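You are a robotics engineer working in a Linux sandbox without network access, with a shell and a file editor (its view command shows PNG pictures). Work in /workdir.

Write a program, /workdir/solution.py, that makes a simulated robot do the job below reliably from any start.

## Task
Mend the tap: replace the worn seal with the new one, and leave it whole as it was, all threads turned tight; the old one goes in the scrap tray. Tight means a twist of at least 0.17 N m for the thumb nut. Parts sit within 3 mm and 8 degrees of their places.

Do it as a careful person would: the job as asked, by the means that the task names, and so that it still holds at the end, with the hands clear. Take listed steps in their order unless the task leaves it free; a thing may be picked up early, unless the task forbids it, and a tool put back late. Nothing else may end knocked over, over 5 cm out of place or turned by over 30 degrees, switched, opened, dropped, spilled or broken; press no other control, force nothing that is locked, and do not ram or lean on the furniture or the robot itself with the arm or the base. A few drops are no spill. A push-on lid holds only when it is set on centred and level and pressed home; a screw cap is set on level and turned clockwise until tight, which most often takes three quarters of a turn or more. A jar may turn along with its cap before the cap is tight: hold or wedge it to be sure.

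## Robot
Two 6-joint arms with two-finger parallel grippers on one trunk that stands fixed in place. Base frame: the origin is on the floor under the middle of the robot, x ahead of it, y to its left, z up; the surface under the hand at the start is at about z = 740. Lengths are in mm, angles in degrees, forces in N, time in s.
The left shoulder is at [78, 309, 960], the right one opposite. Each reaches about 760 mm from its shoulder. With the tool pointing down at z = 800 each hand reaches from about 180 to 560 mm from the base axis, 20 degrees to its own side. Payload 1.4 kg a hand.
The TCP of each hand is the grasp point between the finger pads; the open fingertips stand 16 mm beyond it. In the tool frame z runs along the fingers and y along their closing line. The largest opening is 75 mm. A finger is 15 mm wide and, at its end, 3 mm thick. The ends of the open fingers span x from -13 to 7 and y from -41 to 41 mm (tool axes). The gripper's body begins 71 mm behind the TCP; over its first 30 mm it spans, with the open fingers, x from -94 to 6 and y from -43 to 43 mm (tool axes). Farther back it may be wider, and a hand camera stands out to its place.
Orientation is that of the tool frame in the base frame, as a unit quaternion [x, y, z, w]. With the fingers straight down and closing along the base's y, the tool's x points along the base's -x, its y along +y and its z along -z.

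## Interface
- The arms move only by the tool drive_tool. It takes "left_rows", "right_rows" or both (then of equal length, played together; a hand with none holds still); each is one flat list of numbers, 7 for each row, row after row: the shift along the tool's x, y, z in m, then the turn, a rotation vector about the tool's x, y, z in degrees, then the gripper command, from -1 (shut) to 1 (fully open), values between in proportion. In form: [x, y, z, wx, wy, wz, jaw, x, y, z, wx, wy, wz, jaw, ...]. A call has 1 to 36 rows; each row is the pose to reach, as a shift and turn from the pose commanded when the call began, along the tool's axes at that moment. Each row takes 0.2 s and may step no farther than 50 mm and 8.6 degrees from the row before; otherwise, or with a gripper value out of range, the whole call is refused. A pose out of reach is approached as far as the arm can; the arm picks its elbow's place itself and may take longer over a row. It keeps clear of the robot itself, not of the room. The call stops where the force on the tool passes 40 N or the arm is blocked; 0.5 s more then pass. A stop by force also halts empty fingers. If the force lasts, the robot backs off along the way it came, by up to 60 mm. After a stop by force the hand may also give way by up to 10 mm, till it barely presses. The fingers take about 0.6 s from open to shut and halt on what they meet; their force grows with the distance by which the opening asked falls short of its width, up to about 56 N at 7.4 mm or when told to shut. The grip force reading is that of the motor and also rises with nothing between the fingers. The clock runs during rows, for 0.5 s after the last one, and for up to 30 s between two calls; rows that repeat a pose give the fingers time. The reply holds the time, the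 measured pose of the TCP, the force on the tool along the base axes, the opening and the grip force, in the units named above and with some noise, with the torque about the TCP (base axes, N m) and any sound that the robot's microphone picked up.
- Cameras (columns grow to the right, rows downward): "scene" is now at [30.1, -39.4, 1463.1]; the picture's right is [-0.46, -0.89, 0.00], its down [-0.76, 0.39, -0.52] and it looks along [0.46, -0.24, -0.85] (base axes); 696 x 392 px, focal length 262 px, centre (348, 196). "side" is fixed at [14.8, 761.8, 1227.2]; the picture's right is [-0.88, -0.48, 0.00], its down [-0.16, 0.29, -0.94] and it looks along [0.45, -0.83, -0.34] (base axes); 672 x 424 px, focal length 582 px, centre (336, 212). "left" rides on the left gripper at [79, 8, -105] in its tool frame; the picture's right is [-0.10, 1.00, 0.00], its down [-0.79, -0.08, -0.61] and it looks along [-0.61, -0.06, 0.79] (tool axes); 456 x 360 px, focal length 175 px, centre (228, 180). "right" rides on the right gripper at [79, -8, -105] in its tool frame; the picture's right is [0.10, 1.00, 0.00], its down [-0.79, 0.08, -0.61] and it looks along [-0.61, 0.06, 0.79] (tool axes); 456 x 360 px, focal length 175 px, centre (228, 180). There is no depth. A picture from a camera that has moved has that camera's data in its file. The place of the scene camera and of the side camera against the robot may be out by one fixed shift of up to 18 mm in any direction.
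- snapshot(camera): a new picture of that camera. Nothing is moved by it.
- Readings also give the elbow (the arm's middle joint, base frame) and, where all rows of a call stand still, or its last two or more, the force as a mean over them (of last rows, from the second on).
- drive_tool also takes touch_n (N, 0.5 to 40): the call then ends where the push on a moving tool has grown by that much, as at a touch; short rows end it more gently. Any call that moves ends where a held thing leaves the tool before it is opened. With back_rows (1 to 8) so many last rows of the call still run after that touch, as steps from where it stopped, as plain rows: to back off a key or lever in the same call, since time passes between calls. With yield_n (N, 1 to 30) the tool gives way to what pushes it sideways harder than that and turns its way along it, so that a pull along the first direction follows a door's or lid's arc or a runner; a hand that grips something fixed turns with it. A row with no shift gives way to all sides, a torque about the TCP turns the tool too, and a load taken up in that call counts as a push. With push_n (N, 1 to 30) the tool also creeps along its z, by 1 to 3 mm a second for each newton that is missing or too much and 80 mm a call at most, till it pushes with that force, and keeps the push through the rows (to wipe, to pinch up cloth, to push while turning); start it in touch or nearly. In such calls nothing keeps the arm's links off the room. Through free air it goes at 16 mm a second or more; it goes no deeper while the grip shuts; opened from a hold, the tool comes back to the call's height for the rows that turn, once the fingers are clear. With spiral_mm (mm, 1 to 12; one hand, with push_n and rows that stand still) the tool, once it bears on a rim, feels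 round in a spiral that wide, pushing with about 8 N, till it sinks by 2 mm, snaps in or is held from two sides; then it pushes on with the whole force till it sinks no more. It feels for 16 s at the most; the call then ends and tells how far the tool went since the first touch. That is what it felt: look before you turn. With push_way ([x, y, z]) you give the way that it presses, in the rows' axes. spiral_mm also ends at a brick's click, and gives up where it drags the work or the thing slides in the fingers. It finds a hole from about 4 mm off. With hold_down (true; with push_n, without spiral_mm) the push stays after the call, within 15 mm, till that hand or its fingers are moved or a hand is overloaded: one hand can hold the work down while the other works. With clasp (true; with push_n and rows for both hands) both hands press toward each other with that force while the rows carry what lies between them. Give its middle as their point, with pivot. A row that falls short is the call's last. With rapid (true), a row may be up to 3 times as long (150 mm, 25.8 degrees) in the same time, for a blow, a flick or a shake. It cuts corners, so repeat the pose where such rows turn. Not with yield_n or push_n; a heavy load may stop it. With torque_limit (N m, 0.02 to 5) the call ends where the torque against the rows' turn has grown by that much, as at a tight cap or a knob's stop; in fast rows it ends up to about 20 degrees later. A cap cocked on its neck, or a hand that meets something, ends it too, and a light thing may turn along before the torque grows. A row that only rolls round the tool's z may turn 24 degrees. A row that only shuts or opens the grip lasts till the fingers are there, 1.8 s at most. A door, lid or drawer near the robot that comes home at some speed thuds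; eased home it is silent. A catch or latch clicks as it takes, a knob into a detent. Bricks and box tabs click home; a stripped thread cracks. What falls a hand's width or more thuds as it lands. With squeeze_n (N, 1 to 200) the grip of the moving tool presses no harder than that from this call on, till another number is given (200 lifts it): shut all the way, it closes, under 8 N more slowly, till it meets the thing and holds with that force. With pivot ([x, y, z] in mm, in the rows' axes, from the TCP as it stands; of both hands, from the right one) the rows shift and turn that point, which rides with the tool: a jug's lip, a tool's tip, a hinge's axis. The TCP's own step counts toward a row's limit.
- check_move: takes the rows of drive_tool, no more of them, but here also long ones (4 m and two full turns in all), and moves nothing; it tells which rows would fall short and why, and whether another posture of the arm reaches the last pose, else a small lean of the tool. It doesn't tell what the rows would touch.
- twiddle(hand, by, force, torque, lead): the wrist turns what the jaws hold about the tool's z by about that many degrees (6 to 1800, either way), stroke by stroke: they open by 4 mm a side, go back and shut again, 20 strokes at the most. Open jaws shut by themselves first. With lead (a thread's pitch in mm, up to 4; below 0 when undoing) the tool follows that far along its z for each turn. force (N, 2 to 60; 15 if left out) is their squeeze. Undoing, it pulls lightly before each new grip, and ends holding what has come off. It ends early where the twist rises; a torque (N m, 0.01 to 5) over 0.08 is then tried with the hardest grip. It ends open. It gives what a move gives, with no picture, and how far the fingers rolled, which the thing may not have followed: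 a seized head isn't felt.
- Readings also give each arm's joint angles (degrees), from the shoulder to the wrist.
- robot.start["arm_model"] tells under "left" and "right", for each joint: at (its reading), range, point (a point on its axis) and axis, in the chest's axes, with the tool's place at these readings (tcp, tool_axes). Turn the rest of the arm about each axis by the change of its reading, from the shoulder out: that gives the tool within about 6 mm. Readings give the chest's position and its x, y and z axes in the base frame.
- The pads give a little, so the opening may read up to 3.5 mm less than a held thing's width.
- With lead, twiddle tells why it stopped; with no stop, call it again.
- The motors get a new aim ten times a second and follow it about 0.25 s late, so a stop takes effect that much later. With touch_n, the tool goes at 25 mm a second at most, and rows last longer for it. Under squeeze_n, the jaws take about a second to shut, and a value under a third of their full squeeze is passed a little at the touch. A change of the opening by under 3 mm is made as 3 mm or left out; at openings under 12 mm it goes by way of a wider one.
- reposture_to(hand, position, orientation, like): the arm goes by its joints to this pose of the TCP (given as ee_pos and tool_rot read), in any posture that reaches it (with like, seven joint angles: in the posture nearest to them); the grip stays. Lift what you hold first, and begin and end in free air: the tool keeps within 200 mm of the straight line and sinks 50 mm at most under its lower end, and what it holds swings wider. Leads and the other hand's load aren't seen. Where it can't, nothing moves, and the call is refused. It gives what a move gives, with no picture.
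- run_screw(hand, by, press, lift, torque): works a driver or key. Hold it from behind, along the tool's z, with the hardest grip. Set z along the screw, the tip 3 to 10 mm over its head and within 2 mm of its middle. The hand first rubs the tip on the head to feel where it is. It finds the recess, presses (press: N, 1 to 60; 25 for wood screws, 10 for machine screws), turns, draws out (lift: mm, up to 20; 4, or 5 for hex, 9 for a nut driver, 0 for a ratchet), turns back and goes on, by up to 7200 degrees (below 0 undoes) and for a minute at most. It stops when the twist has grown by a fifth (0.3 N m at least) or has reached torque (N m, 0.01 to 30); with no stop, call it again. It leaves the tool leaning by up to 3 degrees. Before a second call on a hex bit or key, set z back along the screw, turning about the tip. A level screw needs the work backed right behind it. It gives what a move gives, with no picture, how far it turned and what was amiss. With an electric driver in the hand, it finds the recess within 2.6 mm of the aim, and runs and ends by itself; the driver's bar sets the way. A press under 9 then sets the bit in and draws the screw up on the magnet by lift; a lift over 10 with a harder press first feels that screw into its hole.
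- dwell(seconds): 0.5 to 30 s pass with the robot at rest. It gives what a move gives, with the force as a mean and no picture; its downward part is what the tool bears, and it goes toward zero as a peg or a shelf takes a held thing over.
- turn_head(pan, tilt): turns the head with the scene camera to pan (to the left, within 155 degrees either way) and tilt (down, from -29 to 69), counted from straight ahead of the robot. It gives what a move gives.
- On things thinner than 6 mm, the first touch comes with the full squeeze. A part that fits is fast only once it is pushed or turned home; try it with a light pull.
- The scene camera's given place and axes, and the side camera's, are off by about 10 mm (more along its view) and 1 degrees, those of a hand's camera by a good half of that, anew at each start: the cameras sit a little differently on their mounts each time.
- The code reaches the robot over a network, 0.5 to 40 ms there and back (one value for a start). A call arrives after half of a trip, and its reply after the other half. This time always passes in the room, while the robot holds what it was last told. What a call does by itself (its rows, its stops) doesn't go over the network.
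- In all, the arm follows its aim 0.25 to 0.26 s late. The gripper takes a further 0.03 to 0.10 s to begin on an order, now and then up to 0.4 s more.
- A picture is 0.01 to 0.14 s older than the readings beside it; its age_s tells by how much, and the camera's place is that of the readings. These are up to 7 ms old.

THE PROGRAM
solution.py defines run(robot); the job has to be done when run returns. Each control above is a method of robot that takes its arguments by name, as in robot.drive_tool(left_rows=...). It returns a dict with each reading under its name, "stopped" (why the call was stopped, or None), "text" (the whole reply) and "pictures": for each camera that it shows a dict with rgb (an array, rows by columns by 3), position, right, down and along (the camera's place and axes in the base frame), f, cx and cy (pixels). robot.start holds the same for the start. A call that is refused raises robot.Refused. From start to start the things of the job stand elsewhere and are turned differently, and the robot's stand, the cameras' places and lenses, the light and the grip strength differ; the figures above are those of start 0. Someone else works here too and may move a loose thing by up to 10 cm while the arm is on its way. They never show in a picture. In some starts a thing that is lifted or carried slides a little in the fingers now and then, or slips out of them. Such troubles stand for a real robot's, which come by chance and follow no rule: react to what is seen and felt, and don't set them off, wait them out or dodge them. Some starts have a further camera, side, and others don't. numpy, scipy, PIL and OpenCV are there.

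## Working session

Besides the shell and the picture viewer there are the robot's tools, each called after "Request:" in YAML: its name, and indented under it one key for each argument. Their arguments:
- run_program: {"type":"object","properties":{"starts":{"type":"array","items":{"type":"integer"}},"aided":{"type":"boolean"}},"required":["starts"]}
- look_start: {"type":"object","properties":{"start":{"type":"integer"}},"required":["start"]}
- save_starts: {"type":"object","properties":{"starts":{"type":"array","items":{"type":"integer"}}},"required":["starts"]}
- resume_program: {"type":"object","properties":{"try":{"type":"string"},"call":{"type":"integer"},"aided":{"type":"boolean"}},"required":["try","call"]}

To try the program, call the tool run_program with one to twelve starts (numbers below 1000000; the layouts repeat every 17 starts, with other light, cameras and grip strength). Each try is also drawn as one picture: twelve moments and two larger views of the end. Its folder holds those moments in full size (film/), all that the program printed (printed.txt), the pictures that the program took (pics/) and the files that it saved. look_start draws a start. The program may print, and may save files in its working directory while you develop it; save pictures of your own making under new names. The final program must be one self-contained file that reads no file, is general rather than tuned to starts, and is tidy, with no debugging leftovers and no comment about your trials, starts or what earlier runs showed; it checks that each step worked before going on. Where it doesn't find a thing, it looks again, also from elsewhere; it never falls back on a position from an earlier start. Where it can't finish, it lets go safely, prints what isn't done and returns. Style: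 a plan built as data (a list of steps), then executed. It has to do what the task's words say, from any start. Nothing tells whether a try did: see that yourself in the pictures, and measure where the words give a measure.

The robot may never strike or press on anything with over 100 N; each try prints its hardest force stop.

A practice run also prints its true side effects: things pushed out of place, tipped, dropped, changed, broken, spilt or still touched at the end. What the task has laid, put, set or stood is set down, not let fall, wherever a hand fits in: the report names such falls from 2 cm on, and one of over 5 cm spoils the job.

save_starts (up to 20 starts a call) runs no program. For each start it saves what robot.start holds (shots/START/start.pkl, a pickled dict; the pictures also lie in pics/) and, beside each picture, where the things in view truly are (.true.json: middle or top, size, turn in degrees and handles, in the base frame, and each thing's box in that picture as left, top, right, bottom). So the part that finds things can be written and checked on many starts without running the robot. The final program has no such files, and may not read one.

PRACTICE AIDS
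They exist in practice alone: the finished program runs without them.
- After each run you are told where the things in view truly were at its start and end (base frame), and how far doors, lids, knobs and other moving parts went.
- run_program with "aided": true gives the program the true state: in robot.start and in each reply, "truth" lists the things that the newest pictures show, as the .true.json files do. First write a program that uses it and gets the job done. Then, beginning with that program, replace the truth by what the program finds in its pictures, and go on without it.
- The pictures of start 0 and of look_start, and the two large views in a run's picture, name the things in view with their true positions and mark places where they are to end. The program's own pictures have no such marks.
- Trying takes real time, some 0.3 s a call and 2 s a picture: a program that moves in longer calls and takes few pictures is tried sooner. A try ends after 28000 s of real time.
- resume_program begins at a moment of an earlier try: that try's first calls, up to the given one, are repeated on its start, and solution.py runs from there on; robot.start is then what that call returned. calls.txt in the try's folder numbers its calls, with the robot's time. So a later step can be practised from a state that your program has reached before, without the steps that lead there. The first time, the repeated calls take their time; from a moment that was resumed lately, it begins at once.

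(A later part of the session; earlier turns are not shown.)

```bash
cd /workdir && cat src/g_job.py
```

```text
# ---------------------------------------------------------------- the job

PITCH = 1.0
THREAD_START = 99.2  # the height at which a nut begins to grip its thread
NUT_GAPE = 34.0
TWIST = 0.33  # N m; the 0.17 that is asked, and room for the joints' friction in the reading
# Where a part is tried when it does not go on, along and across the hand's heading.
SHIFTS = [(0, 0), (1.2, 0), (-1.2, 0), (0, 0.9), (0, -0.9), (2.3, 0), (-2.3, 0),
          *itertools.product((1.2, -1.2, 2.3, -2.3), (0.9, -0.9))]


class Thread:
    """Turning a nut on its stud, a quarter turn at a stroke, with the hand of that side."""

    def __init__(self, rig, nut):
        self.rig, self.nut = rig, nut
        self.arm = rig.left if nut.home[1, 3] > 0 else rig.right
        self.low, self.high = (-82, 8) if self.arm is rig.left else (-8, 82)
        self.yaw = self.hold = None
        self.bend = np.zeros(6)  # how the joints' reading errors change for each degree of a stroke
        self.idle = []  # the twist read while the nut runs freely

    @property
    def height(self):
        return self.nut.place[2, 3]

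    def lean(self, least=28):
        """Lean the hand as its reach needs, and at least so far that it clears the nozzle; gives the tilt."""
        options, yaws = [], np.linspace(self.low, self.high, 3)
        for tilt in range(least, 53, 2):
            self.hold = self.nut.kind.hold(0, tilt)
            low, high = (self.arm.bend(*(self.hand(yaw, z) for yaw in yaws)) for z in (95, CARRY + 15))
            options += [(max(BENT - low, 0) + 3 * max(tilt - 42, 0), tilt)] * int(high > STRAIGHT)
        if not options:
            raise Trouble(f'the {self.nut.name} is out of reach')
        self.hold = self.nut.kind.hold(0, min(options)[1])
        return min(options)[1]

    def hand(self, yaw, z=None):
        """The hand's pose on the nut, when that is at height z."""
        return self.rig.stand.pose @ flat(*self.nut.home[:2, 3], self.height if z is None else z, yaw) @ self.hold

    def measure(self, doubt=0.7):
        """Look where the hand is, and how high the nut is on its stud; gives how well the nut is seen."""
        rig, nut = self.rig, self.nut
        pic = rig.look(self.arm)
        if pic.score < 0.45:
            raise Lost(rig.stand)
        spread = np.diag(np.square([0.3, 0.3, doubt, 0.1, 0.1, 0.01]))
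        T, score = rig.locate(nut, pic, rig.view(self.arm), nut.pose, spread)
        if score > 0.5:
            nut.place = flat(*nut.home[:2, 3], T[2, 3])
        return score

    def centre(self, yaw):
        """Turn the open fingers to a yaw and bring them evenly round the nut."""
        if yaw != self.yaw:
            self.turn(yaw, NUT_GAPE)
        self.measure()
        self.arm.settle(self.hand(yaw), 1.5, 1.5, 4)
        if norm(gap(self.arm.pose, self.hand(yaw))[:3]) > 4.5:
            raise Trouble(f'the fingers do not get round the {self.nut.name}')

    def approach(self, first, last):
        """Bring the open fingers round the nut, and learn the arm's errors along a stroke."""
        self.lean()
        self.yaw = last
        self.rig.travel(self.arm, raised(self.hand(last), 28), NUT_GAPE)
        if self.measure(2.0) < 0.4 and self.measure(4.0) < 0.4:
            raise Lost(self.nut)
        self.arm.settle(raised(self.hand(last), 22), 2.0, 4)
        self.arm.move(self.hand(last), step=6, free=False)
        self.centre(last)
        error = self.arm.error.copy()
        self.centre(first)
        self.bend = (self.arm.error - error) / (first - last)

    def turn(self, yaw, jaw, **options):
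        """Set the fingers, then turn the hand about the stud to a yaw; shut fingers aim a little low."""
        arm, path = self.arm, [self.arm.q]
        for step in np.linspace(self.yaw, yaw, int(abs(yaw - self.yaw) / 11.3) + 2)[1:]:
            q = arm.must_reach(raised(self.hand(step), -1.0 * (jaw == 0)), path[-1])
            path.append(q - self.bend * (step - self.yaw))
        arm.follow(path[1:], jaw=jaw, free=jaw > 0, rapid=True, **options)
        self.rig.state[arm.errors] += self.bend * (yaw - self.yaw)
        self.yaw = yaw

    def stroke(self, first, last, squeeze):
        """Turn the nut, taking a new grip unless the hand is at the first yaw."""
        if self.yaw != first:
            self.turn(first, NUT_GAPE)
            if not self.arm.settle(self.hand(first), 2.2, 1.8, 6, tries=4):
                self.centre(first)
        self.turn(last, 0, squeeze_n=squeeze)
        if self.arm.opening < self.nut.kind.width - 6:
            raise Trouble(f'the fingers missed the {self.nut.name}')
        self.nut.place[2, 3] = np.clip(self.height + PITCH * (last - first) / 360, self.nut.home[2, 3], THREAD_START)

    def pull(self):
        """Pull lightly at the nut; gives whether it came off."""
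        arm, before = self.arm, self.arm.pose
        for arm.load in (0.4, 2.5, 5.0):
            arm.move(raised(before, 14), step=5, free=False)
            if gap(arm.pose, before)[2] > 8:
                self.nut.put(arm.pose @ inv(before) @ self.nut.pose, arm)
                arm.load = self.nut.kind.weight
                return True
        arm.load = 0.0
        arm.move(raised(before, -1), step=5, free=False)
        return False

    def undo(self):
        """Turn the nut off; it ends in the fingers."""
        self.approach(self.low, self.high)
        for count in range(1, 45):
            self.stroke(self.low, self.high, 200)
            lifted = gap(self.arm.pose, self.hand(self.high))[2] > 3.5
            if (lifted or self.height > THREAD_START - 0.1) and self.pull():
                return
            if count % 7 == 0:
                self.centre(self.low)
        raise Trouble(f'the {self.nut.name} does not come off')

    def start(self):
        """Give a held nut, which has just been set on its stud, its first turn."""
        nut, arm = self.nut, self.arm
        hold = inv(nut.place)
        self.hold, self.yaw = flat(0, 0, 0, -yaw_of(hold)) @ hold, self.high
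        arm.load = 0.0
        nut.place, nut.holder = flat(*nut.home[:2, 3], THREAD_START), self.rig.stand
        self.stroke(self.high, self.low, nut.kind.squeeze)
        self.lean()
        self.centre(self.high)

    def run_down(self):
        """Run the nut down with a light grip, which slips once it is seated."""
        home = self.nut.home[2, 3]
        for count in range(1, 50):
            self.stroke(self.high, self.low, 25)
            self.idle.append(self.arm.torque[2])
            stiff = self.idle[-1] > np.median(self.idle) + 0.11
            if count % 7 == 0 or self.height < home + (1.6 if stiff else 0.1):
                self.centre(self.high)
                if self.height < home + (1.6 if stiff else 0.5):
                    return
        raise Trouble(f'the {self.nut.name} does not run down')

    def tighten(self):
        """Turn the nut with the hardest grip, a little at a time, till the twist is there; gives that twist."""
        for _ in range(10):
            for yaw in np.arange(self.high - 7.5, self.low - 1, -7.5):
                self.turn(yaw, 0, squeeze_n=200)
                twist = self.arm.torque[2] - np.median(self.idle)
                if twist > TWIST:
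                    return twist
            self.centre(self.high)
        raise Trouble(f'the {self.nut.name} does not get tight')

    def leave(self):
        """Let go, check that the nut is down on the flange, and rise off it."""
        self.arm.grip(NUT_GAPE)
        self.measure()
        self.arm.move(raised(self.arm.pose, 35), step=8)
        if self.height > self.nut.home[2, 3] + 2:
            raise Trouble(f'the {self.nut.name} is not down on the flange')


class Mender(Hands):
    """The steps of the job. Each may be begun again after trouble, and goes on from what is known by then."""

    def __init__(self, robot):
        super().__init__(robot)
        self.threads = {part: Thread(self, part) for part in self.parts.values() if part.kind is KINDS['nut']}

    def parking(self, part, anywhere=False):
        """For each arm, the best places to put a part aside, or else a choice from all over the board."""
        x, y = part.kind.parking
        spots = {arm: self.spots(part, (x, y * arm.sign), 6 if anywhere else 18) for arm in self.arms}
        return {arm: some[::len(some) // 80 + 1] if anywhere else some[:25] for arm, some in spots.items()}

    def put_aside(self, part):
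        """Set a held part on a free place of the board, on its feet if the hold allows it."""
        arm, spots = part.holder, self.parking(part)[part.holder]
        spots += [part.kind.lying(spot[:3, 3], part.pose[:3, :3]) for spot in spots]
        goal = self.fitting(part, arm, inv(part.place), spots, Relief(self.others(part), 6, -6))
        if goal is None:
            raise Trouble(f'there is no room for the {part.name}')
        self.set_down(part, goal)

    def fetch(self, part, goals, **options):
        """Take a part in such a way that it can be put at one of the goals; gives that goal, or None.

        A part that has fallen over is first stood up again.
        """
        for _ in range(7):
            tipped = part.tipped
            plan = self.plan_righting(part) if tipped else self.plan(part, goals(), **options)
            if plan is None:
                return None
            if self.take(part, *plan[:2]):
                if not tipped:
                    return plan[2]
                self.set_down(part, plan[2])
        raise Lost(part)

    def stow(self, part):
        """Move a part to one of the best free places, or else to any; gives whether there is a way."""
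        for anywhere in False, True:
            goal = self.fetch(part, lambda: self.parking(part, anywhere))
            if goal is not None:
                self.set_down(part, goal)
                return True
        return False

    def bring(self, part, goals, **options):
        """Fetch a part for its goal; where no hand can do that, it is first put where one can."""
        goal = self.fetch(part, goals, **options)
        if goal is None:
            place, holder, stops = part.place, part.holder, []
            for spot in self.spots(part, (-80, -self.board[1, 3]))[:60:3]:
                part.put(spot, None)
                stops += [spot] * (len(stops) < 5 and self.plan(part, goals(), **options) is not None)
            part.place, part.holder = place, holder
            stop = self.fetch(part, lambda: dict.fromkeys(self.arms, stops))
            if stop is not None:
                self.set_down(part, stop)
                goal = self.fetch(part, goals, **options)
        if goal is None:
            raise Trouble(f'the {part.name} is out of reach')
        return goal

    def insert(self, part, goal):
        """Set a held part on the studs or its seat, turned as at the goal; gives the hand's pose for each height."""
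        arm, turns = part.holder, part.kind.turns or 1
        yaw = turns * round(yaw_of(inv(self.stand.pose) @ goal) / turns)

        def hand(z):
            return self.stand.pose @ flat(*part.home[:2, 3], z, yaw) @ inv(part.place)

        self.inspect(part)
        self.travel(arm, hand(part.entry + 14))
        tops = [part.entry + 0.5]
        for shift in SHIFTS:
            aside = pose(rot(yaw_of(arm.pose) * UP)[:, :2] @ shift)
            for _ in range(3):
                self.inspect(part)
                before = arm.pose
                aim = arm.above(aside @ hand(part.entry), 4)
                aimed = arm.settle(aim, 0.7, 2.0, 0.6 if part.kind.turns else 4, part.place[:3, 3], 6, 0)
                if aimed and norm(gap(arm.pose, before)[:3]) < 4:
                    break
            arm.dip(part.pose[2, 3] - part.entry + part.kind.sink + 6.5)
            self.inspect(part)
            if part.pose[2, 3] < np.mean(tops) - part.kind.sink:
                return hand
            tops.append(min(part.pose[2, 3], part.entry + 3))
            arm.move(arm.above(arm.pose, 10), step=4, free=False)
        raise Trouble(f'the {part.name} does not go on')

    def press(self, part, hand):
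        """Push a held part home, and harder as long as it is not seen to be there."""
        arm, home, (least, most) = part.holder, part.home[2, 3], part.kind.push
        arm.move(hand(home + 2), step=3, free=False)
        for force in range(0, most + 1, 3):
            arm.load = -force
            try:
                arm.move(hand(home - 2), step=2, free=False)
            except Stopped:
                break
            if force >= least:
                self.inspect(part)
                if part.pose[2, 3] < home + 1.2:
                    break
        self.check_hold(part)
        if part.pose[2, 3] > home + 8:
            raise Trouble(f'the {part.name} jams')

    def seated(self, part):
        return part.holder is self.stand and part.place[2, 3] < part.home[2, 3] + 1.3 + 2.5 * part.kind.play

    # ---- the steps

    def survey(self, _):
        for arm in self.arms:
            arm.reset(self.resting(arm))
        pic, view = self.find_tap()
        unseen = [part for part in (self.tray, self.parts['new seal']) if not self.find(part, pic, view)]
        for arm in (self.right, self.left):
            self.rest(self.right)
            for place in (-100, arm.sign * 190, 100), (-75, arm.sign * 160, 70), (-60, arm.sign * 220, 70):
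                arm.move(hand_pose(place, 0, 10), step=30, turn=8, jaw=WIDEST)
                self.calibrate(arm, self.snapshot(arm.side))
                self.look(arm)
                if arm.mount_score > 0.85 and place[2] < 100:
                    break
        for part in unseen:
            self.lose(part)
            self.seek(part)

    def unscrew(self, nut):
        if nut.holder is self.stand:
            self.threads[nut].undo()
            self.put_aside(nut)
        self.retrieve(nut)

    def retrieve(self, nut):
        """Put a fallen nut in order if a hand can get at it by now; on the tap it cannot stay."""
        if nut.stray and not self.stow(nut) and nut.pose[2, 3] > 40:
            raise Trouble(f'there is no way to get the {nut.name} off the tap')

    def take_off(self, part):
        if (part.tipped or part.pose[2, 3] > 2.5) and not self.stow(part):
            raise Trouble(f'there is no way to put the {part.name} aside')

    def scrap(self, part):
        if part.holder is not self.tray:
            goal = self.bring(part, lambda: dict.fromkeys(self.arms, [raised(self.tray.pose, TRAY_FLOOR)]),
                              tilts=range(10, 31, 5))
            arm, goal = part.holder, inv(self.tray.pose) @ goal
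            self.hover(arm, raised(self.tray.pose @ goal, 45) @ inv(part.place))
            while self.observe(self.tray, arm, 5) > 15:
                goal = self.fitting(part, arm, inv(part.place), [raised(self.tray.pose, TRAY_FLOOR)],
                                    Relief(self.others(part), 6, -6))
                if goal is None:
                    raise Trouble('the tray has been moved away')
                self.hover(arm, raised(goal, 45) @ inv(part.place))
                goal = inv(self.tray.pose) @ goal
            self.set_down(part, self.tray.pose @ goal, self.tray)

    def mount(self, part):
        if not self.seated(part):
            homes = [part.home @ flat(0, 0, 0, yaw) for yaw in range(0, 360, part.kind.turns or 360)]
            goal = self.bring(part, lambda: dict.fromkeys(self.arms, [self.stand.pose @ home for home in homes]))
            arm, home = part.holder, part.home[2, 3]
            hand = self.insert(part, goal)
            self.press(part, hand)
            part.put(hand(home) @ part.place, arm)
            self.release(part, self.stand, home + 0.7)
            self.confirm(part, arm)
            if not self.seated(part):
                raise Trouble(f'the {part.name} does not go home')
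        part.place[2, 3] = part.home[2, 3]

    def screw(self, nut):
        thread = self.threads[nut]
        if nut.holder is self.stand:
            thread.approach(thread.high, thread.low)
        else:
            goal = self.bring(nut, lambda: {thread.arm: [self.stand.pose @ nut.home]}, tilts=[thread.lean(22)],
                              yaws=[yaw_of(self.stand.pose) + thread.high], ignore=self.parts['flange'])
            self.insert(nut, goal)
            thread.start()
        thread.run_down()
        twist = thread.tighten()
        thread.leave()
        print(f'The {nut.name} is down and tight at {twist:.2f} N m.')

    def stand_clear(self, _):
        for arm in self.arms:
            self.rest(arm)

    # ---- trouble

    def recover(self, trouble, part):
        """Get both hands clear and empty, and look anew for what is lost and for the part that gave trouble."""
        for arm in self.arms:
            self.withdraw(arm)
        if isinstance(trouble, Lost) and trouble.part is self.stand:
            self.find_tap()
        elif isinstance(trouble, Lost) and not trouble.part.gripped:
            self.lose(trouble.part)
        if part is not None and part.holder is None:
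            self.lose(part)
        for lost in list(self.lost):
            self.seek(lost)
        for load in filter(None, map(self.load_of, self.arms)):
            self.put_aside(load)

    def attempt(self, action, name):
        """Do a step of the plan, beginning it again after trouble; gives whether it is done."""
        part, trouble = self.parts.get(name), None
        for _ in range(6):
            try:
                if trouble:
                    self.recover(trouble, part)
                getattr(self, action)(part)
                return True
            except (Trouble, self.robot.Refused) as caught:
                trouble = caught
                print(f'{describe(action, name)}: {trouble}')
        return False

    def give_up(self):
        """Put down what is held and get the hands clear, as far as that can be done."""
        for arm in self.arms:
            try:
                self.withdraw(arm)
                if self.load_of(arm):
                    self.put_aside(self.load_of(arm))
                self.rest(arm)
            except (Trouble, self.robot.Refused) as trouble:
                print(f'clearing the {arm.side} hand: {trouble}')


PLAN = [
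    ('survey', None),
    ('unscrew', 'left nut'),
    ('unscrew', 'right nut'),
    ('take_off', 'flange'),
    ('take_off', 'body'),
    ('scrap', 'worn seal'),
    ('retrieve', 'left nut'),
    ('retrieve', 'right nut'),
    ('mount', 'new seal'),
    ('mount', 'body'),
    ('mount', 'flange'),
    ('screw', 'left nut'),
    ('screw', 'right nut'),
    ('stand_clear', None),
]


def describe(action, name):
    return action.replace('_', ' ') + (f' the {name}' if name else '')


def run(robot):
    mender = Mender(robot)
    for done, step in enumerate(PLAN):
        if not mender.attempt(*step):
            mender.give_up()
            print('Not done: ' + ', '.join(describe(*step) for step in PLAN[done:]))
            return
    print('The tap is mended.')
```

```bash
cd /workdir && cat src/a_geo.py src/b_shapes.py
```

```text
"""Mend the filling tap: strip it down to the seal, swap the seal, build it up again and tighten it.

The steps are listed in PLAN at the end of the file. Lengths are in mm and angles in degrees. The work is
planned in the frame of the green board: its origin is the middle of the board's top, z is up, y runs along
the board and x points away from the robot. In the stand's frame the studs stand along y and the lever is
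on the side of -x. The arms are soft and misread their place, so every pose that matters comes from the
hand cameras, by fitting the edges of simple solids to the pictures.
"""
import functools
import itertools
from dataclasses import dataclass

import cv2
import numpy as np
from scipy.ndimage import gaussian_filter1d
from scipy.spatial.transform import Rotation


class Trouble(Exception):
    """A step did not work."""


class Stopped(Trouble):
    """A move has been cut short."""


class Lost(Trouble):
    """A part is not where it was believed to be."""

    def __init__(self, part):
        super().__init__(f'the {part.name} is not where it was')
        self.part = part


# ---------------------------------------------------------------- poses

UP = np.array([0.0, 0.0, 1.0])


def pose(p=(0, 0, 0), R=None):
    T = np.eye(4)
    T[:3, 3] = p
    if R is not None:
        T[:3, :3] = R
    return T


def inv(T):
    return pose(-T[:3, :3].T @ T[:3, 3], T[:3, :3].T)


def apply(T, P):
    return np.asarray(P, float) @ T[:3, :3].T + T[:3, 3]


def rot(v):
    return cv2.Rodrigues(np.radians(np.asarray(v, float)))[0]


def rotvec(R):
    return Rotation.from_matrix(R[:3, :3]).as_rotvec(degrees=True)


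def nudge(T, d, about=None):
    """T turned by d[3:] about a point and shifted by d[:3], all in the outer frame."""
    about = T[:3, 3] if about is None else np.asarray(about, float)
    R = rot(d[3:])
    return pose(R @ (T[:3, 3] - about) + about + d[:3], R @ T[:3, :3])


def gap(A, B):
    """The nudge that takes B to A."""
    return np.r_[A[:3, 3] - B[:3, 3], rotvec(A[:3, :3] @ B[:3, :3].T)]


def between(poses, step, turn):
    """Poses along straight lines from the first of them through the others, in steps no longer than these."""
    for A, B in zip(poses, poses[1:]):
        d = gap(B, A)
        pieces = int(max(norm(d[:3]) / step, norm(d[3:]) / turn)) + 1
        yield from (nudge(A, d * (k + 1) / pieces) for k in range(pieces))


def raised(T, dz):
    return pose(T[:3, 3] + dz * UP, T[:3, :3])


def flat(x, y, z=0.0, yaw=0.0):
    return pose((x, y, z), rot(yaw * UP))


def yaw_of(T):
    return np.degrees(np.arctan2(-T[0, 1], T[1, 1]))


def lean_of(T):
    return np.degrees(np.arccos(np.clip(T[2, 2], -1, 1)))


def hand_pose(point, yaw, tilt):
    """The fingers down at a point, closing level, reaching out by tilt toward the heading yaw."""
    return pose(point, rot(yaw * UP) @ rot((0, 180 - tilt, 0)))


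def wrapped(angle):
    return (angle + 180) % 360 - 180


def both(R):
    """A turn of axes, for shifts and turns alike."""
    return np.kron(np.eye(2), R[:3, :3])


def norm(v):
    return np.linalg.norm(v, axis=-1)


# ---------------------------------------------------------------- shapes

def oblong(hx, hy, r=0.0, at=(0, 0), n=5):
    corners = np.array([(1, 1), (-1, 1), (-1, -1), (1, -1)], float)
    if r == 0:
        return corners * (hx, hy) + at
    arcs = np.radians(90 * np.arange(4)[:, None] + np.linspace(0, 90, n))
    rounded = (corners * (hx - r, hy - r))[:, None] + r * np.stack([np.cos(arcs), np.sin(arcs)], -1)
    return rounded.reshape(-1, 2) + at


def disc(r, at=(0, 0), n=32):
    a = np.arange(n) * 2 * np.pi / n
    return np.c_[np.cos(a), np.sin(a)] * r * (0.5 + 0.5 / np.cos(np.pi / n)) + at


class Solid:
    """A convex prism or frustum. cue tells how its outline looks in a picture, crease how its inner edges do.

    A hollow one only has an outline: it hides nothing and stands in no hand's way.
    """

    def __init__(self, outline, z0, z1, cue=None, crease=None, top=None, T=None, step=3.0, foot=True, rim=True,
                 hollow=False):
        self.cue, self.crease, self.hollow = cue, crease, hollow
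        n = len(outline)
        lo = np.c_[outline, np.full(n, z0)]
        hi = np.c_[outline if top is None else top, np.full(n, z1)]
        after = np.roll(np.arange(n), -1)
        sides = np.cross(lo[after] - lo, hi - lo)
        normals = np.vstack([sides / norm(sides)[:, None], UP, -UP])
        anchors = np.vstack([lo, hi[0], lo[0]])
        edges = [(hi[i], hi[after[i]], i, n) for i in range(n) if rim]
        edges += [(lo[i], lo[after[i]], i, n + 1) for i in range(n) if foot]
        edges += [(lo[i], hi[i], (i - 1) % n, i) for i in range(n) if z1 - z0 > 3]
        points, tangents, faces = [], [], []
        for a, b, face, other in edges:
            k = max(1, round(norm(b - a) / step))
            points.append(a + (b - a) * ((np.arange(k) + 0.5) / k)[:, None])
            tangents += [(b - a) / norm(b - a)] * k
            faces += [(face, other)] * k
        T = np.eye(4) if T is None else T
        self.points, self.corners = apply(T, np.vstack(points)), apply(T, np.vstack([lo, hi]))
        self.tangents, self.normals = np.array(tangents) @ T[:3, :3].T, normals @ T[:3, :3].T
        self.faces = np.array(faces)
        self.offsets = (self.normals * apply(T, anchors)).sum(1)
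        self.sharp = (self.normals[self.faces[:, 0]] * self.normals[self.faces[:, 1]]).sum(1) < 0.6
        self.middle = self.corners.mean(0)
        self.radius = norm(self.corners - self.middle).max()

    def hides(self, eye, P, margin=-0.3):
        """Which of the points P lie behind this solid, grown by margin, as seen from eye."""
        hidden = np.zeros(len(P), bool)
        rays = P - eye
        near = norm(np.cross(rays, self.middle - eye)) < (self.radius + 3 + margin) * norm(rays)
        slope = rays[near] @ self.normals.T
        with np.errstate(divide='ignore', invalid='ignore'):
            t = (self.offsets + margin - self.normals @ eye) / slope
        enter, leave = np.where(slope < 0, t, -np.inf).max(1), np.where(slope > 0, t, np.inf).min(1)
        hidden[near] = (enter < leave) & (enter < 1) & (leave > 0)
        return hidden

    def distance(self, P):
        return (P @ self.normals.T - self.offsets).max(1)


def spot(r, z, cue, at=(0, 0)):
    """A round mark or opening in a top face."""
    return Solid(disc(r, at, 24), z - 0.1, z + 0.01, cue, foot=False)


STUDS = [(0, 46.0), (0, -46.0)]
STUD_TOP = 104.0
BOARD_THICKNESS = 12.0
SIDEWAYS = pose(R=rot((0, -90, 0)))

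BOARD = [Solid(oblong(130, 350), -BOARD_THICKNESS, 0, 'green', step=10)]
BEYOND = Solid(oblong(50, 600, at=(260, 0)), 0, 300, step=300)  # what stands behind the board is left alone
STAND = [
    Solid(oblong(55.2, 75.2, 3.5, n=3), 2.8, 16, 'on green'),
    Solid(oblong(5, 40.4, at=(-43.1, 0)), 17.9, 18, 'light', 'light', foot=False),
    Solid(disc(16), 16, 36),
    Solid(oblong(23.2, 56.2, 8), 36, 46.1, 'any', 'any'),
    Solid(disc(21.5), 46, 48),
    *(Solid(disc(2.8, at, 12), 48, STUD_TOP, 'any', foot=False) for at in STUDS),
]
LEDGES = [(48.0, 25), (18.0, 60)]  # how high the stand's flat tops are, and how far they reach
TRAY_FLOOR = 4.0
TRAY = [
    Solid(oblong(45.3, 55.4, 12.5), 2.8, 28, 'red', hollow=True),
    Solid(oblong(43, 53, 12), 3, TRAY_FLOOR, step=20),
    *(Solid(oblong(1, 47, at=(x, 0)), 3, 27.5, step=20) for x in (43.6, -43.6)),
    *(Solid(oblong(37, 1, at=(0, y)), 3, 27.5, step=20) for y in (53.7, -53.7)),
]
NUT = [
    Solid(disc(7, n=16), 0, 5, 'any', rim=False),
    Solid(disc(12.2), 5, 16, 'any', rim=False),
    spot(12.1, 16, 'brass'),
    *(Solid(disc(3, n=24), z - 0.05, z + 0.05, 'dark') for z in (0, 16)),
]
NUT_TOP = np.array([np.c_[disc(r, n=24), np.full(24, 16.0)] for r in range(5, 11)])
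FLANGE = [
    Solid(oblong(23.2, 56.2, 8), 0.7, 9.7, 'any', 'any'),
    Solid(disc(14), 9, 14, 'any', foot=False),
    Solid(disc(9), 14, 58, 'any', foot=False),
    *(spot(3.1, 9.7, 'dark', at) for at in STUDS),
]
BODY = [
    Solid(disc(23.5), 0, 34.4, 'any', 'any', foot=False),
    spot(7.1, 34.4, 'dark'),
    Solid(disc(7, (18.5, 0), 12), 20, 28.5, T=SIDEWAYS),
    Solid(disc(5.5, (18.5, 0), 6), 28.5, 34.5, T=SIDEWAYS),
    Solid(oblong(1, 19, at=(-29.5, -11)), 11.5, 25.9, 'any'),
    Solid(oblong(2.8, 29.1, at=(-29.5, -58.4)), 10.8, 26.8, 'red'),
    *(Solid(oblong(9, 16.5, 4, at=(0, y), n=3), 9.6, 25.7, 'any', 'any') for y in (39.7, -39.7)),
    *(Solid(disc(7, at, 20), 0, 34.3, 'any', 'any', foot=False) for at in STUDS),
    *(spot(3.6, 34.3, 'dark', at) for at in STUDS),
]
SEAL = [Solid(disc(18.1), 0, 11.6, 'any', 'any'), spot(9.5, 11.6, 'any')]

# The hand's frame has the tool's axes and lies at the middle of the pads' ends, a little past the TCP.
PADS = pose((-4, 0, 9))
# Sections of a finger in the tool's frame: z, back x, front x, thickness.
FINGER = [(16, -7.5, 2.9, 2.5), (8, -15.3, 3.0, 4.2), (-2, -22.8, 3.2, 5.7), (-14, -30.1, 3.3, 8.5),
          (-30, -38.8, 3.5, 15.3), (-50, -70.0, 3.8, 23.4), (-66, -90.0, 4.0, 30.0)]
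FINGERTIP = 17.5  # how far past the TCP a finger touches
CAMERA = (83, 0, -114)  # about where a hand's camera is, in the hand's frame


def fingers(opening):
    solids = []
    for side in (1, -1):
        cuts = [oblong((front - back) / 2, t / 2, at=((front + back) / 2, side * (opening + t) / 2))
                for _, back, front, t in FINGER]
        for i in range(len(FINGER) - 1):
            solids.append(Solid(cuts[i + 1], FINGER[i + 1][0], FINGER[i][0], 'dark' if i < 4 else None, top=cuts[i],
                                T=inv(PADS), step=1.5, foot=False, rim=i == 0))
    return solids + [Solid(oblong(52, 62, at=(-44, 0)), -130, -58, T=inv(PADS), step=15)]


@functools.lru_cache(maxsize=20)
def hand_cloud(opening):
    """Points all over the fingers, the gripper, its camera and the wrist, in the hand's frame.

    The hollow back of a finger counts as filled in.
    """
    points = []
    for up in np.linspace(0, 1, 22):
        xs = np.linspace(-9 - 85 * up, 3.5, int(14 * up) + 4)
        points += [(x, side * (opening / 2 + share * (2.5 + up * growth)), FINGERTIP - 77.5 * up)
                   for x, growth in zip(xs, np.linspace(16, 26, len(xs))) for share in (0, 0.5, 1) for side in (1, -1)]
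    points += itertools.product(range(-96, 9, 8), range(-64, 65, 8), [-68])
    points += itertools.product(range(55, 112, 8), range(-32, 33, 8), range(-135, -86, 12))
    points += [(x, y, z) for x, y in disc(45, (-44, 0), 16) for z in range(-260, -70, 15)]
    return apply(inv(PADS), points)


class Relief:
    """The height of the board and of what stands on it, with each thing grown sideways by a margin."""

    def __init__(self, parts, margin, ground=0.0):
        self.height = np.full((400, 600), ground - BOARD_THICKNESS, np.float32)
        blocks = [BOARD[0].corners + ground * UP, BEYOND.corners]
        blocks += [apply(part.pose, solid.corners) for part in parts for solid in part.solids if not solid.hollow]
        for corners in sorted(blocks, key=lambda c: c[:, 2].max()):
            if corners[:, 2].max() >= ground - BOARD_THICKNESS:
                hull = cv2.convexHull(self.cells(corners)[:, ::-1].copy())
                cv2.fillConvexPoly(self.height, hull, corners[:, 2].max())
        self.height = cv2.dilate(self.height, cv2.getStructuringElement(cv2.MORPH_ELLIPSE, (margin + 1,) * 2))

    def cells(self, P):
        size = np.array(self.height.shape)
        return np.clip(np.rint(P[:, :2] / 2 + size // 2), 0, size - 1).astype(np.int32)

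    def under(self, P):
        return self.height[tuple(self.cells(P).T)]

    def room(self, P):
        return (P[:, 2] - self.under(P)).min()
```

```bash
cd /workdir && cat src/e_rig.py
```

```text
# ---------------------------------------------------------------- what is known

UPRIGHT = (0, 0, 0)


@dataclass
class Kind:
    """How a sort of thing looks and how it is taken."""
    solids: list
    size: float  # its footprint in square mm
    turns: int  # after how many degrees it looks the same again; 0 if it is round
    tint: str = None  # the colour by which a small thing is picked out
    plain: np.ndarray = None  # rings of points on its top, where that is even and its underside is not
    rests: tuple = (UPRIGHT,)  # the turns after which it can come to lie
    topple: float = 40  # from how far off such a rest it falls into it
    point: tuple = (0, 0, 0)  # the point of it that comes between the pads
    pad: tuple = (0, 0, 0)  # the point of the hand that comes there
    floor: float = 2  # how far the fingertips stay above its underside
    sides: tuple = None  # the only headings from which it can be taken
    width: float = 0
    gape: float = 0
    squeeze: float = 200
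    weight: float = 0
    play: float = 0.6  # how far off its middle it may sit in the tap
    sink: float = 2.5  # how far past its entry it goes without a push
    push: tuple = (3, 9)  # the least and the greatest force with which it is pressed home
    pull: float = 10  # the greatest force with which it is drawn out
    loose: tuple = None  # how well its pose in the tap is known, if that helps to tell where a hand is
    parking: tuple = (-80, 130)  # where it is best put aside, on the left half of the board

    def __post_init__(self):
        self.points = np.vstack([solid.points for solid in self.solids])
        self.height = self.points[:, 2].max()

    def span(self, T):
        """How low and how high it reaches at a pose."""
        heights = apply(T, self.points)[:, 2]
        return heights.min(), heights.max()

    def lying(self, site, R):
        """Its pose when it lies over a point of its support, turned by R."""
        x, y, _ = R @ self.points.mean(0)
        return pose(site - np.array([x, y, self.span(pose(R=R))[0] - self.span(np.eye(4))[0]]), R)

    def hold(self, yaw, tilt, T=np.eye(4)):
        """The hand's pose in the thing's frame, when it takes the thing at T with its fingers closing level."""
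        hand = hand_pose(apply(T, self.point), yaw, tilt) @ inv(pose(self.pad))
        lowest = apply(hand @ inv(PADS), [(x, 0, FINGERTIP) for x in FINGER[0][1:3]])[:, 2].min()
        return inv(T) @ raised(hand, max(0, self.span(T)[0] + self.floor - lowest))

    def girth(self, hold):
        """How wide it is between the fingers in a hold, and the point of it that is midway between them."""
        return (self.height, self.height / 2 * UP) if abs(hold[2, 1]) > 0.9 else (self.width, self.point)


SEAL_KIND = dict(rests=(UPRIGHT, (0, 90, 0)), point=(0, 0, 5), pad=(1.7, 0, 7), floor=5.2, width=36, gape=52,
                 squeeze=45, play=0, sink=-1, push=(18, 24), pull=22)
KINDS = {
    'stand': Kind(STAND, 16500, 180),
    'tray': Kind(TRAY, 9000, 180),
    'nut': Kind(NUT, 450, 0, 'brass', NUT_TOP, rests=(UPRIGHT, (0, 39, 0), (0, 90, 0), (0, 180, 0)), topple=19,
                point=(0, 0, 11), floor=2.5, width=24, gape=42, squeeze=45, weight=0.4,
                loose=(0.15, 0.15, 0.8, 0.3, 0.3, 0.01), parking=(-90, 175)),
    'flange': Kind(FLANGE, 5000, 180, rests=(UPRIGHT, (0, 106, 0)), point=(0, 0, 38), width=18, gape=42,
                   weight=3.0, loose=(0.5, 0.5, 0.15, 0.1, 0.1, 0.6), parking=(75, 140)),
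    'body': Kind(BODY, 3200, 360, point=(-5.5, 0, 18), sides=(90, -90), width=58, gape=WIDEST, weight=3.6,
                 parking=(0, 145)),
    'new seal': Kind(SEAL, 750, 0, 'white', **SEAL_KIND),
    'worn seal': Kind(SEAL, 750, 0, 'brass', **SEAL_KIND),
}
LOOSE_BOARD = (1.5, 1.5, 0.3, 0.05, 0.05, 0.05)
LOOSE_STAND = (0.1, 0.1, 0.1, 0.03, 0.03, 0.03)
FIRST_DOUBTS = np.r_[np.tile([1.0, 2, 3, 3, 2, 2], 2), 12, 12, 10, 2, 2, 1.5, 1]


class Part:
    """A loose thing. Its place is its pose in the frame of its holder: a hand, a part or (None) the board.

    home is its pose in the whole tap, entry the height at which it meets the studs or its seat.
    """

    def __init__(self, name, kind, place, holder=None, home=None, entry=None):
        self.name, self.kind, self.solids = name, KINDS[kind], KINDS[kind].solids
        self.place, self.holder, self.home, self.entry = place, holder, home, entry
        self.stray = False  # whether it lies where it was found after a search

    @property
    def pose(self):
        return self.place if self.holder is None else self.holder.pose @ self.place

    @property
    def tipped(self):
        return lean_of(self.pose) > 25

    @property
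    def top(self):
        return self.kind.span(self.pose)[1]

    @property
    def gripped(self):
        return isinstance(self.holder, Arm) and self.holder.opening > 6

    def put(self, T, holder):
        self.place, self.holder = T if holder is None else inv(holder.pose) @ T, holder


class Rig:
    """The arms, the parts, and a Kalman filter over the joints' reading errors, the board and the stand."""

    BOARD_AT, STAND_AT = slice(12, 16), slice(16, 19)

    def __init__(self, robot):
        self.robot = robot
        self.state = np.zeros(19)
        self.spread = np.diag(np.square(FIRST_DOUBTS))
        self.arms = self.left, self.right = Arm(self, 'left', 0), Arm(self, 'right', 1)
        self.stand = Part('stand', 'stand', np.eye(4))
        self.tray = Part('tray', 'tray', None)
        parts = [self.stand, self.tray, Part('new seal', 'new seal', None, None, flat(0, 0, 46), 48.5)]
        parts += [Part(name, kind, home, self.stand, home, entry) for name, kind, home, entry in [
            ('worn seal', 'worn seal', flat(0, 0, 46), 48.5), ('body', 'body', flat(0, 0, 50), STUD_TOP),
            ('flange', 'flange', flat(0, 0, 84), STUD_TOP), ('left nut', 'nut', flat(*STUDS[0], 93), STUD_TOP),
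            ('right nut', 'nut', flat(*STUDS[1], 93), STUD_TOP)]]
        self.parts = {part.name: part for part in parts}

    def believe(self, state):
        self.state = state
        x, y, yaw = state[self.STAND_AT]
        self.stand.place = flat(x, y, 0, yaw)

    @property
    def board(self):
        return flat(*self.state[self.BOARD_AT])

    def view(self, arm):
        """The board's pose in the frame of a hand's camera."""
        return arm.mount @ inv(arm.pose)

    def others(self, *but):
        return [part for part in self.parts.values() if part not in but and part.place is not None]

    def mounted(self):
        return [part for part in self.others() if part.holder is self.stand]

    def things(self, view, *but):
        """What may hide something in a picture."""
        return ([(part.solids, view @ part.pose) for part in self.others(*but)]
                + [(fingers(arm.opening), view @ arm.pose) for arm in self.arms])

    def snapshot(self, camera):
        return Picture(self.robot.snapshot(camera=camera)['pictures'][camera])

    def sight(self, pic, arm, part, loose):
        """Correct the filter by the edges of a part or (None) the board, which may be off its place by loose."""
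        def expected():
            return self.view(arm) if part is None else self.view(arm) @ part.pose

        guess, state, J = expected(), self.state, np.zeros((6, 19))
        for i in [*range(19)[arm.errors], *range(12, 19)]:
            self.believe(state + 0.01 * np.eye(19)[i])
            J[:, i] = gap(expected(), guess) / 0.01
        self.believe(state)
        spread = J @ self.spread @ J.T + spread_of(loose, self.view(arm))
        fit = best_fit(pic, BOARD if part is None else part.solids, guess, spread, self.things(self.view(arm), part))
        if fit.score > (0.5 if part in (None, self.stand) else 0.65):
            kalman = self.spread @ J.T @ np.linalg.inv(spread)
            for _ in range(3):
                self.believe(state + kalman @ (gap(fit.T, expected()) + J @ (self.state - state)))
            after = np.linalg.inv(np.linalg.inv(spread) + 0.3 * fit.gain)
            self.spread = self.spread - kalman @ (spread - after) @ kalman.T
        return fit

    def look(self, arm):
        """Take a picture with a hand's camera and learn from it where the hand truly is."""
        pic = self.snapshot(arm.side)
        arm.read(arm.inverse(pic.read @ arm.mount_read, arm.q)[0])
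        drift = np.minimum(0.03 * arm.travel, 0.8) + 0.1 * np.minimum(arm.travel + 0.5, 1.2)
        arm.travel = np.zeros(6)
        state, spread, trials = self.state, self.spread, []
        for doubt, shove, cost in (0, 0.1, 0), (0.7, 0.1, 0.02), (0.7, 5, 0.06):
            self.believe(state)
            self.spread = spread.copy()
            self.spread[arm.errors, arm.errors] += np.diag((doubt + drift) ** 2)
            self.spread[self.STAND_AT, self.STAND_AT] += np.diag([1, 1, 0.25]) * shove ** 2
            fits = [self.sight(pic, arm, None, LOOSE_BOARD), self.sight(pic, arm, self.stand, LOOSE_STAND)]
            score = sum(fit.score * fit.count for fit in fits) / max(sum(fit.count for fit in fits), 1)
            trials.append((score - cost, self.state, self.spread))
            if score > 0.82:
                break
        pic.score, state, self.spread = max(trials, key=lambda trial: trial[0])
        self.believe(state)
        for part in self.mounted():
            if part.kind.loose:
                self.sight(pic, arm, part, part.kind.loose)
        return pic

    def calibrate(self, arm, pic):
        """Find where the wide open fingers are in the camera's frame; gives the score."""
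        spread = spread_of([3, 3, 3, 0.4, 0.4, 0.4], np.eye(3))
        shifts = itertools.product((0, -8, 8), (0, -6, 6), (0, -10, 10))
        fits = [Fit(pic, fingers(WIDEST), pose(shift) @ arm.mount_read, spread) for shift in shifts]
        best = max(fits, key=lambda fit: fit.score)
        best = Fit(pic, fingers(WIDEST), pose(best.T[:3, 3], arm.mount_read[:3, :3]), spread)
        if best.score > arm.mount_score - 0.05:
            arm.mount, arm.mount_score = best.T, best.score
            arm.travel += 10
        return best.score

    def locate(self, part, pic, view, guess, spread):
        """Fit a part near a guess with this covariance, both in the board's frame; gives its pose and the score."""
        others = self.things(view, part)
        fit = best_fit(pic, part.solids, view @ guess, both(view) @ spread @ both(view).T, others)
        score = fit.score * min(fit.count / 20, 1)
        if part.kind.plain is not None and lean_of(guess) < 20:
            score -= 1.5 * max(unevenness(pic, apply(fit.T, part.kind.plain), others) - 0.18, 0)
        return inv(view) @ fit.T, score

    def blots(self, pic, view, part=None):
        """What a picture shows beside the known things: on the board, or anywhere near if the part sought is brass."""
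        but = [other for other in self.parts.values() if part and part in (other, other.holder)]
        camera = inv(view)
        rays = pic.ray(np.moveaxis(np.indices(pic.size), 0, -1).swapaxes(0, 1)) @ camera[:3, :3].T
        P = camera[:2, 3] - rays[..., :2] * camera[2, 3] / np.minimum(rays[..., 2:], -1e-3)
        board = uncovered(pic, self.things(view, *but)) & (np.abs(P) < (127, 347)).all(-1)
        if board.sum() < 500:
            return []
        green = greenness(pic.image)
        filled = board & (green < 0.5 * np.median(green[board]))
        if part and part.kind.tint == 'brass':
            alike = [(other.solids, view @ other.pose) for other in self.others(part) if other.kind.tint == 'brass']
            filled |= brassy(pic.image) & uncovered(pic, alike) & (np.abs(P + (45, 0)) < (220, 450)).all(-1)
        _, _, stats, middles = cv2.connectedComponentsWithStats(np.uint8(filled))
        blots = [Blot(pic, view, *blot) for blot in zip(middles[1:], stats[1:, cv2.CC_STAT_AREA]) if blot[1] > 12]
        return [blot for blot in blots if blot.area > 130]

    def search(self, part, pic, view, rests=None):
        """Look for a part that stands on the board, or lies anywhere in these ways; gives the score and its pose."""
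        kind, relief, matches = part.kind, Relief(self.others(part), 0), []
        riders = [(other.solids, view @ other.pose) for other in self.others() if other.holder is part]
        for blot in self.blots(pic, view, part):
            if not (0.45 if kind.tint else 0.2) * kind.size < blot.area < 3 * kind.size:
                continue
            levels = np.unique(relief.height) if rests and kind.tint else []
            levels = {0, *(z for z in levels if z < STUD_TOP and relief.under(blot.point(z + 10)[None]) == z)}
            for z, rest in itertools.product(levels, rests or [UPRIGHT]):
                turns = 360 if norm(rest) % 180 else kind.turns
                site = blot.point(z + 10) - 10 * UP
                poses = [kind.lying(site, rot(yaw * UP) @ rot(rest)) for yaw in range(0, turns or 1, 10)]
                turned = [sweep(pic, part.solids, view, T, 5 if kind.tint else 36, riders) for T in poses]
                matches += [(*match, turns) for match in sorted(turned, key=lambda match: -match[0])[:4]]
        best = 0.0, None
        for _, guess, turns in sorted(matches, key=lambda match: -match[0])[:12]:
            spread = np.diag(np.square([2.5, 2.5, 0.5, 0.2, 0.2, 5 if turns else 0.01]))
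            T, score = self.locate(part, pic, view, guess, spread)
            if score > best[0] and tinted(pic, kind, view @ T):
                best = score, nudge(guess, gap(T, guess) * (1, 1, 0, 0, 0, 1))
        return best


def tinted(pic, kind, T):
    """Whether a small thing at T in the camera's frame has its colour."""
    inside = apply(T, 0.75 * kind.points + 0.25 * kind.points.mean(0))
    red, green, blue = np.median(pic.sample(pic.project(inside)[None])[0], 0)
    if kind.tint == 'brass':
        return red > 1.6 * blue and 0.55 * red < green < 1.5 * red
    return kind.tint is None or (red < 1.6 * blue and green < 1.3 * red and red > 35)
```

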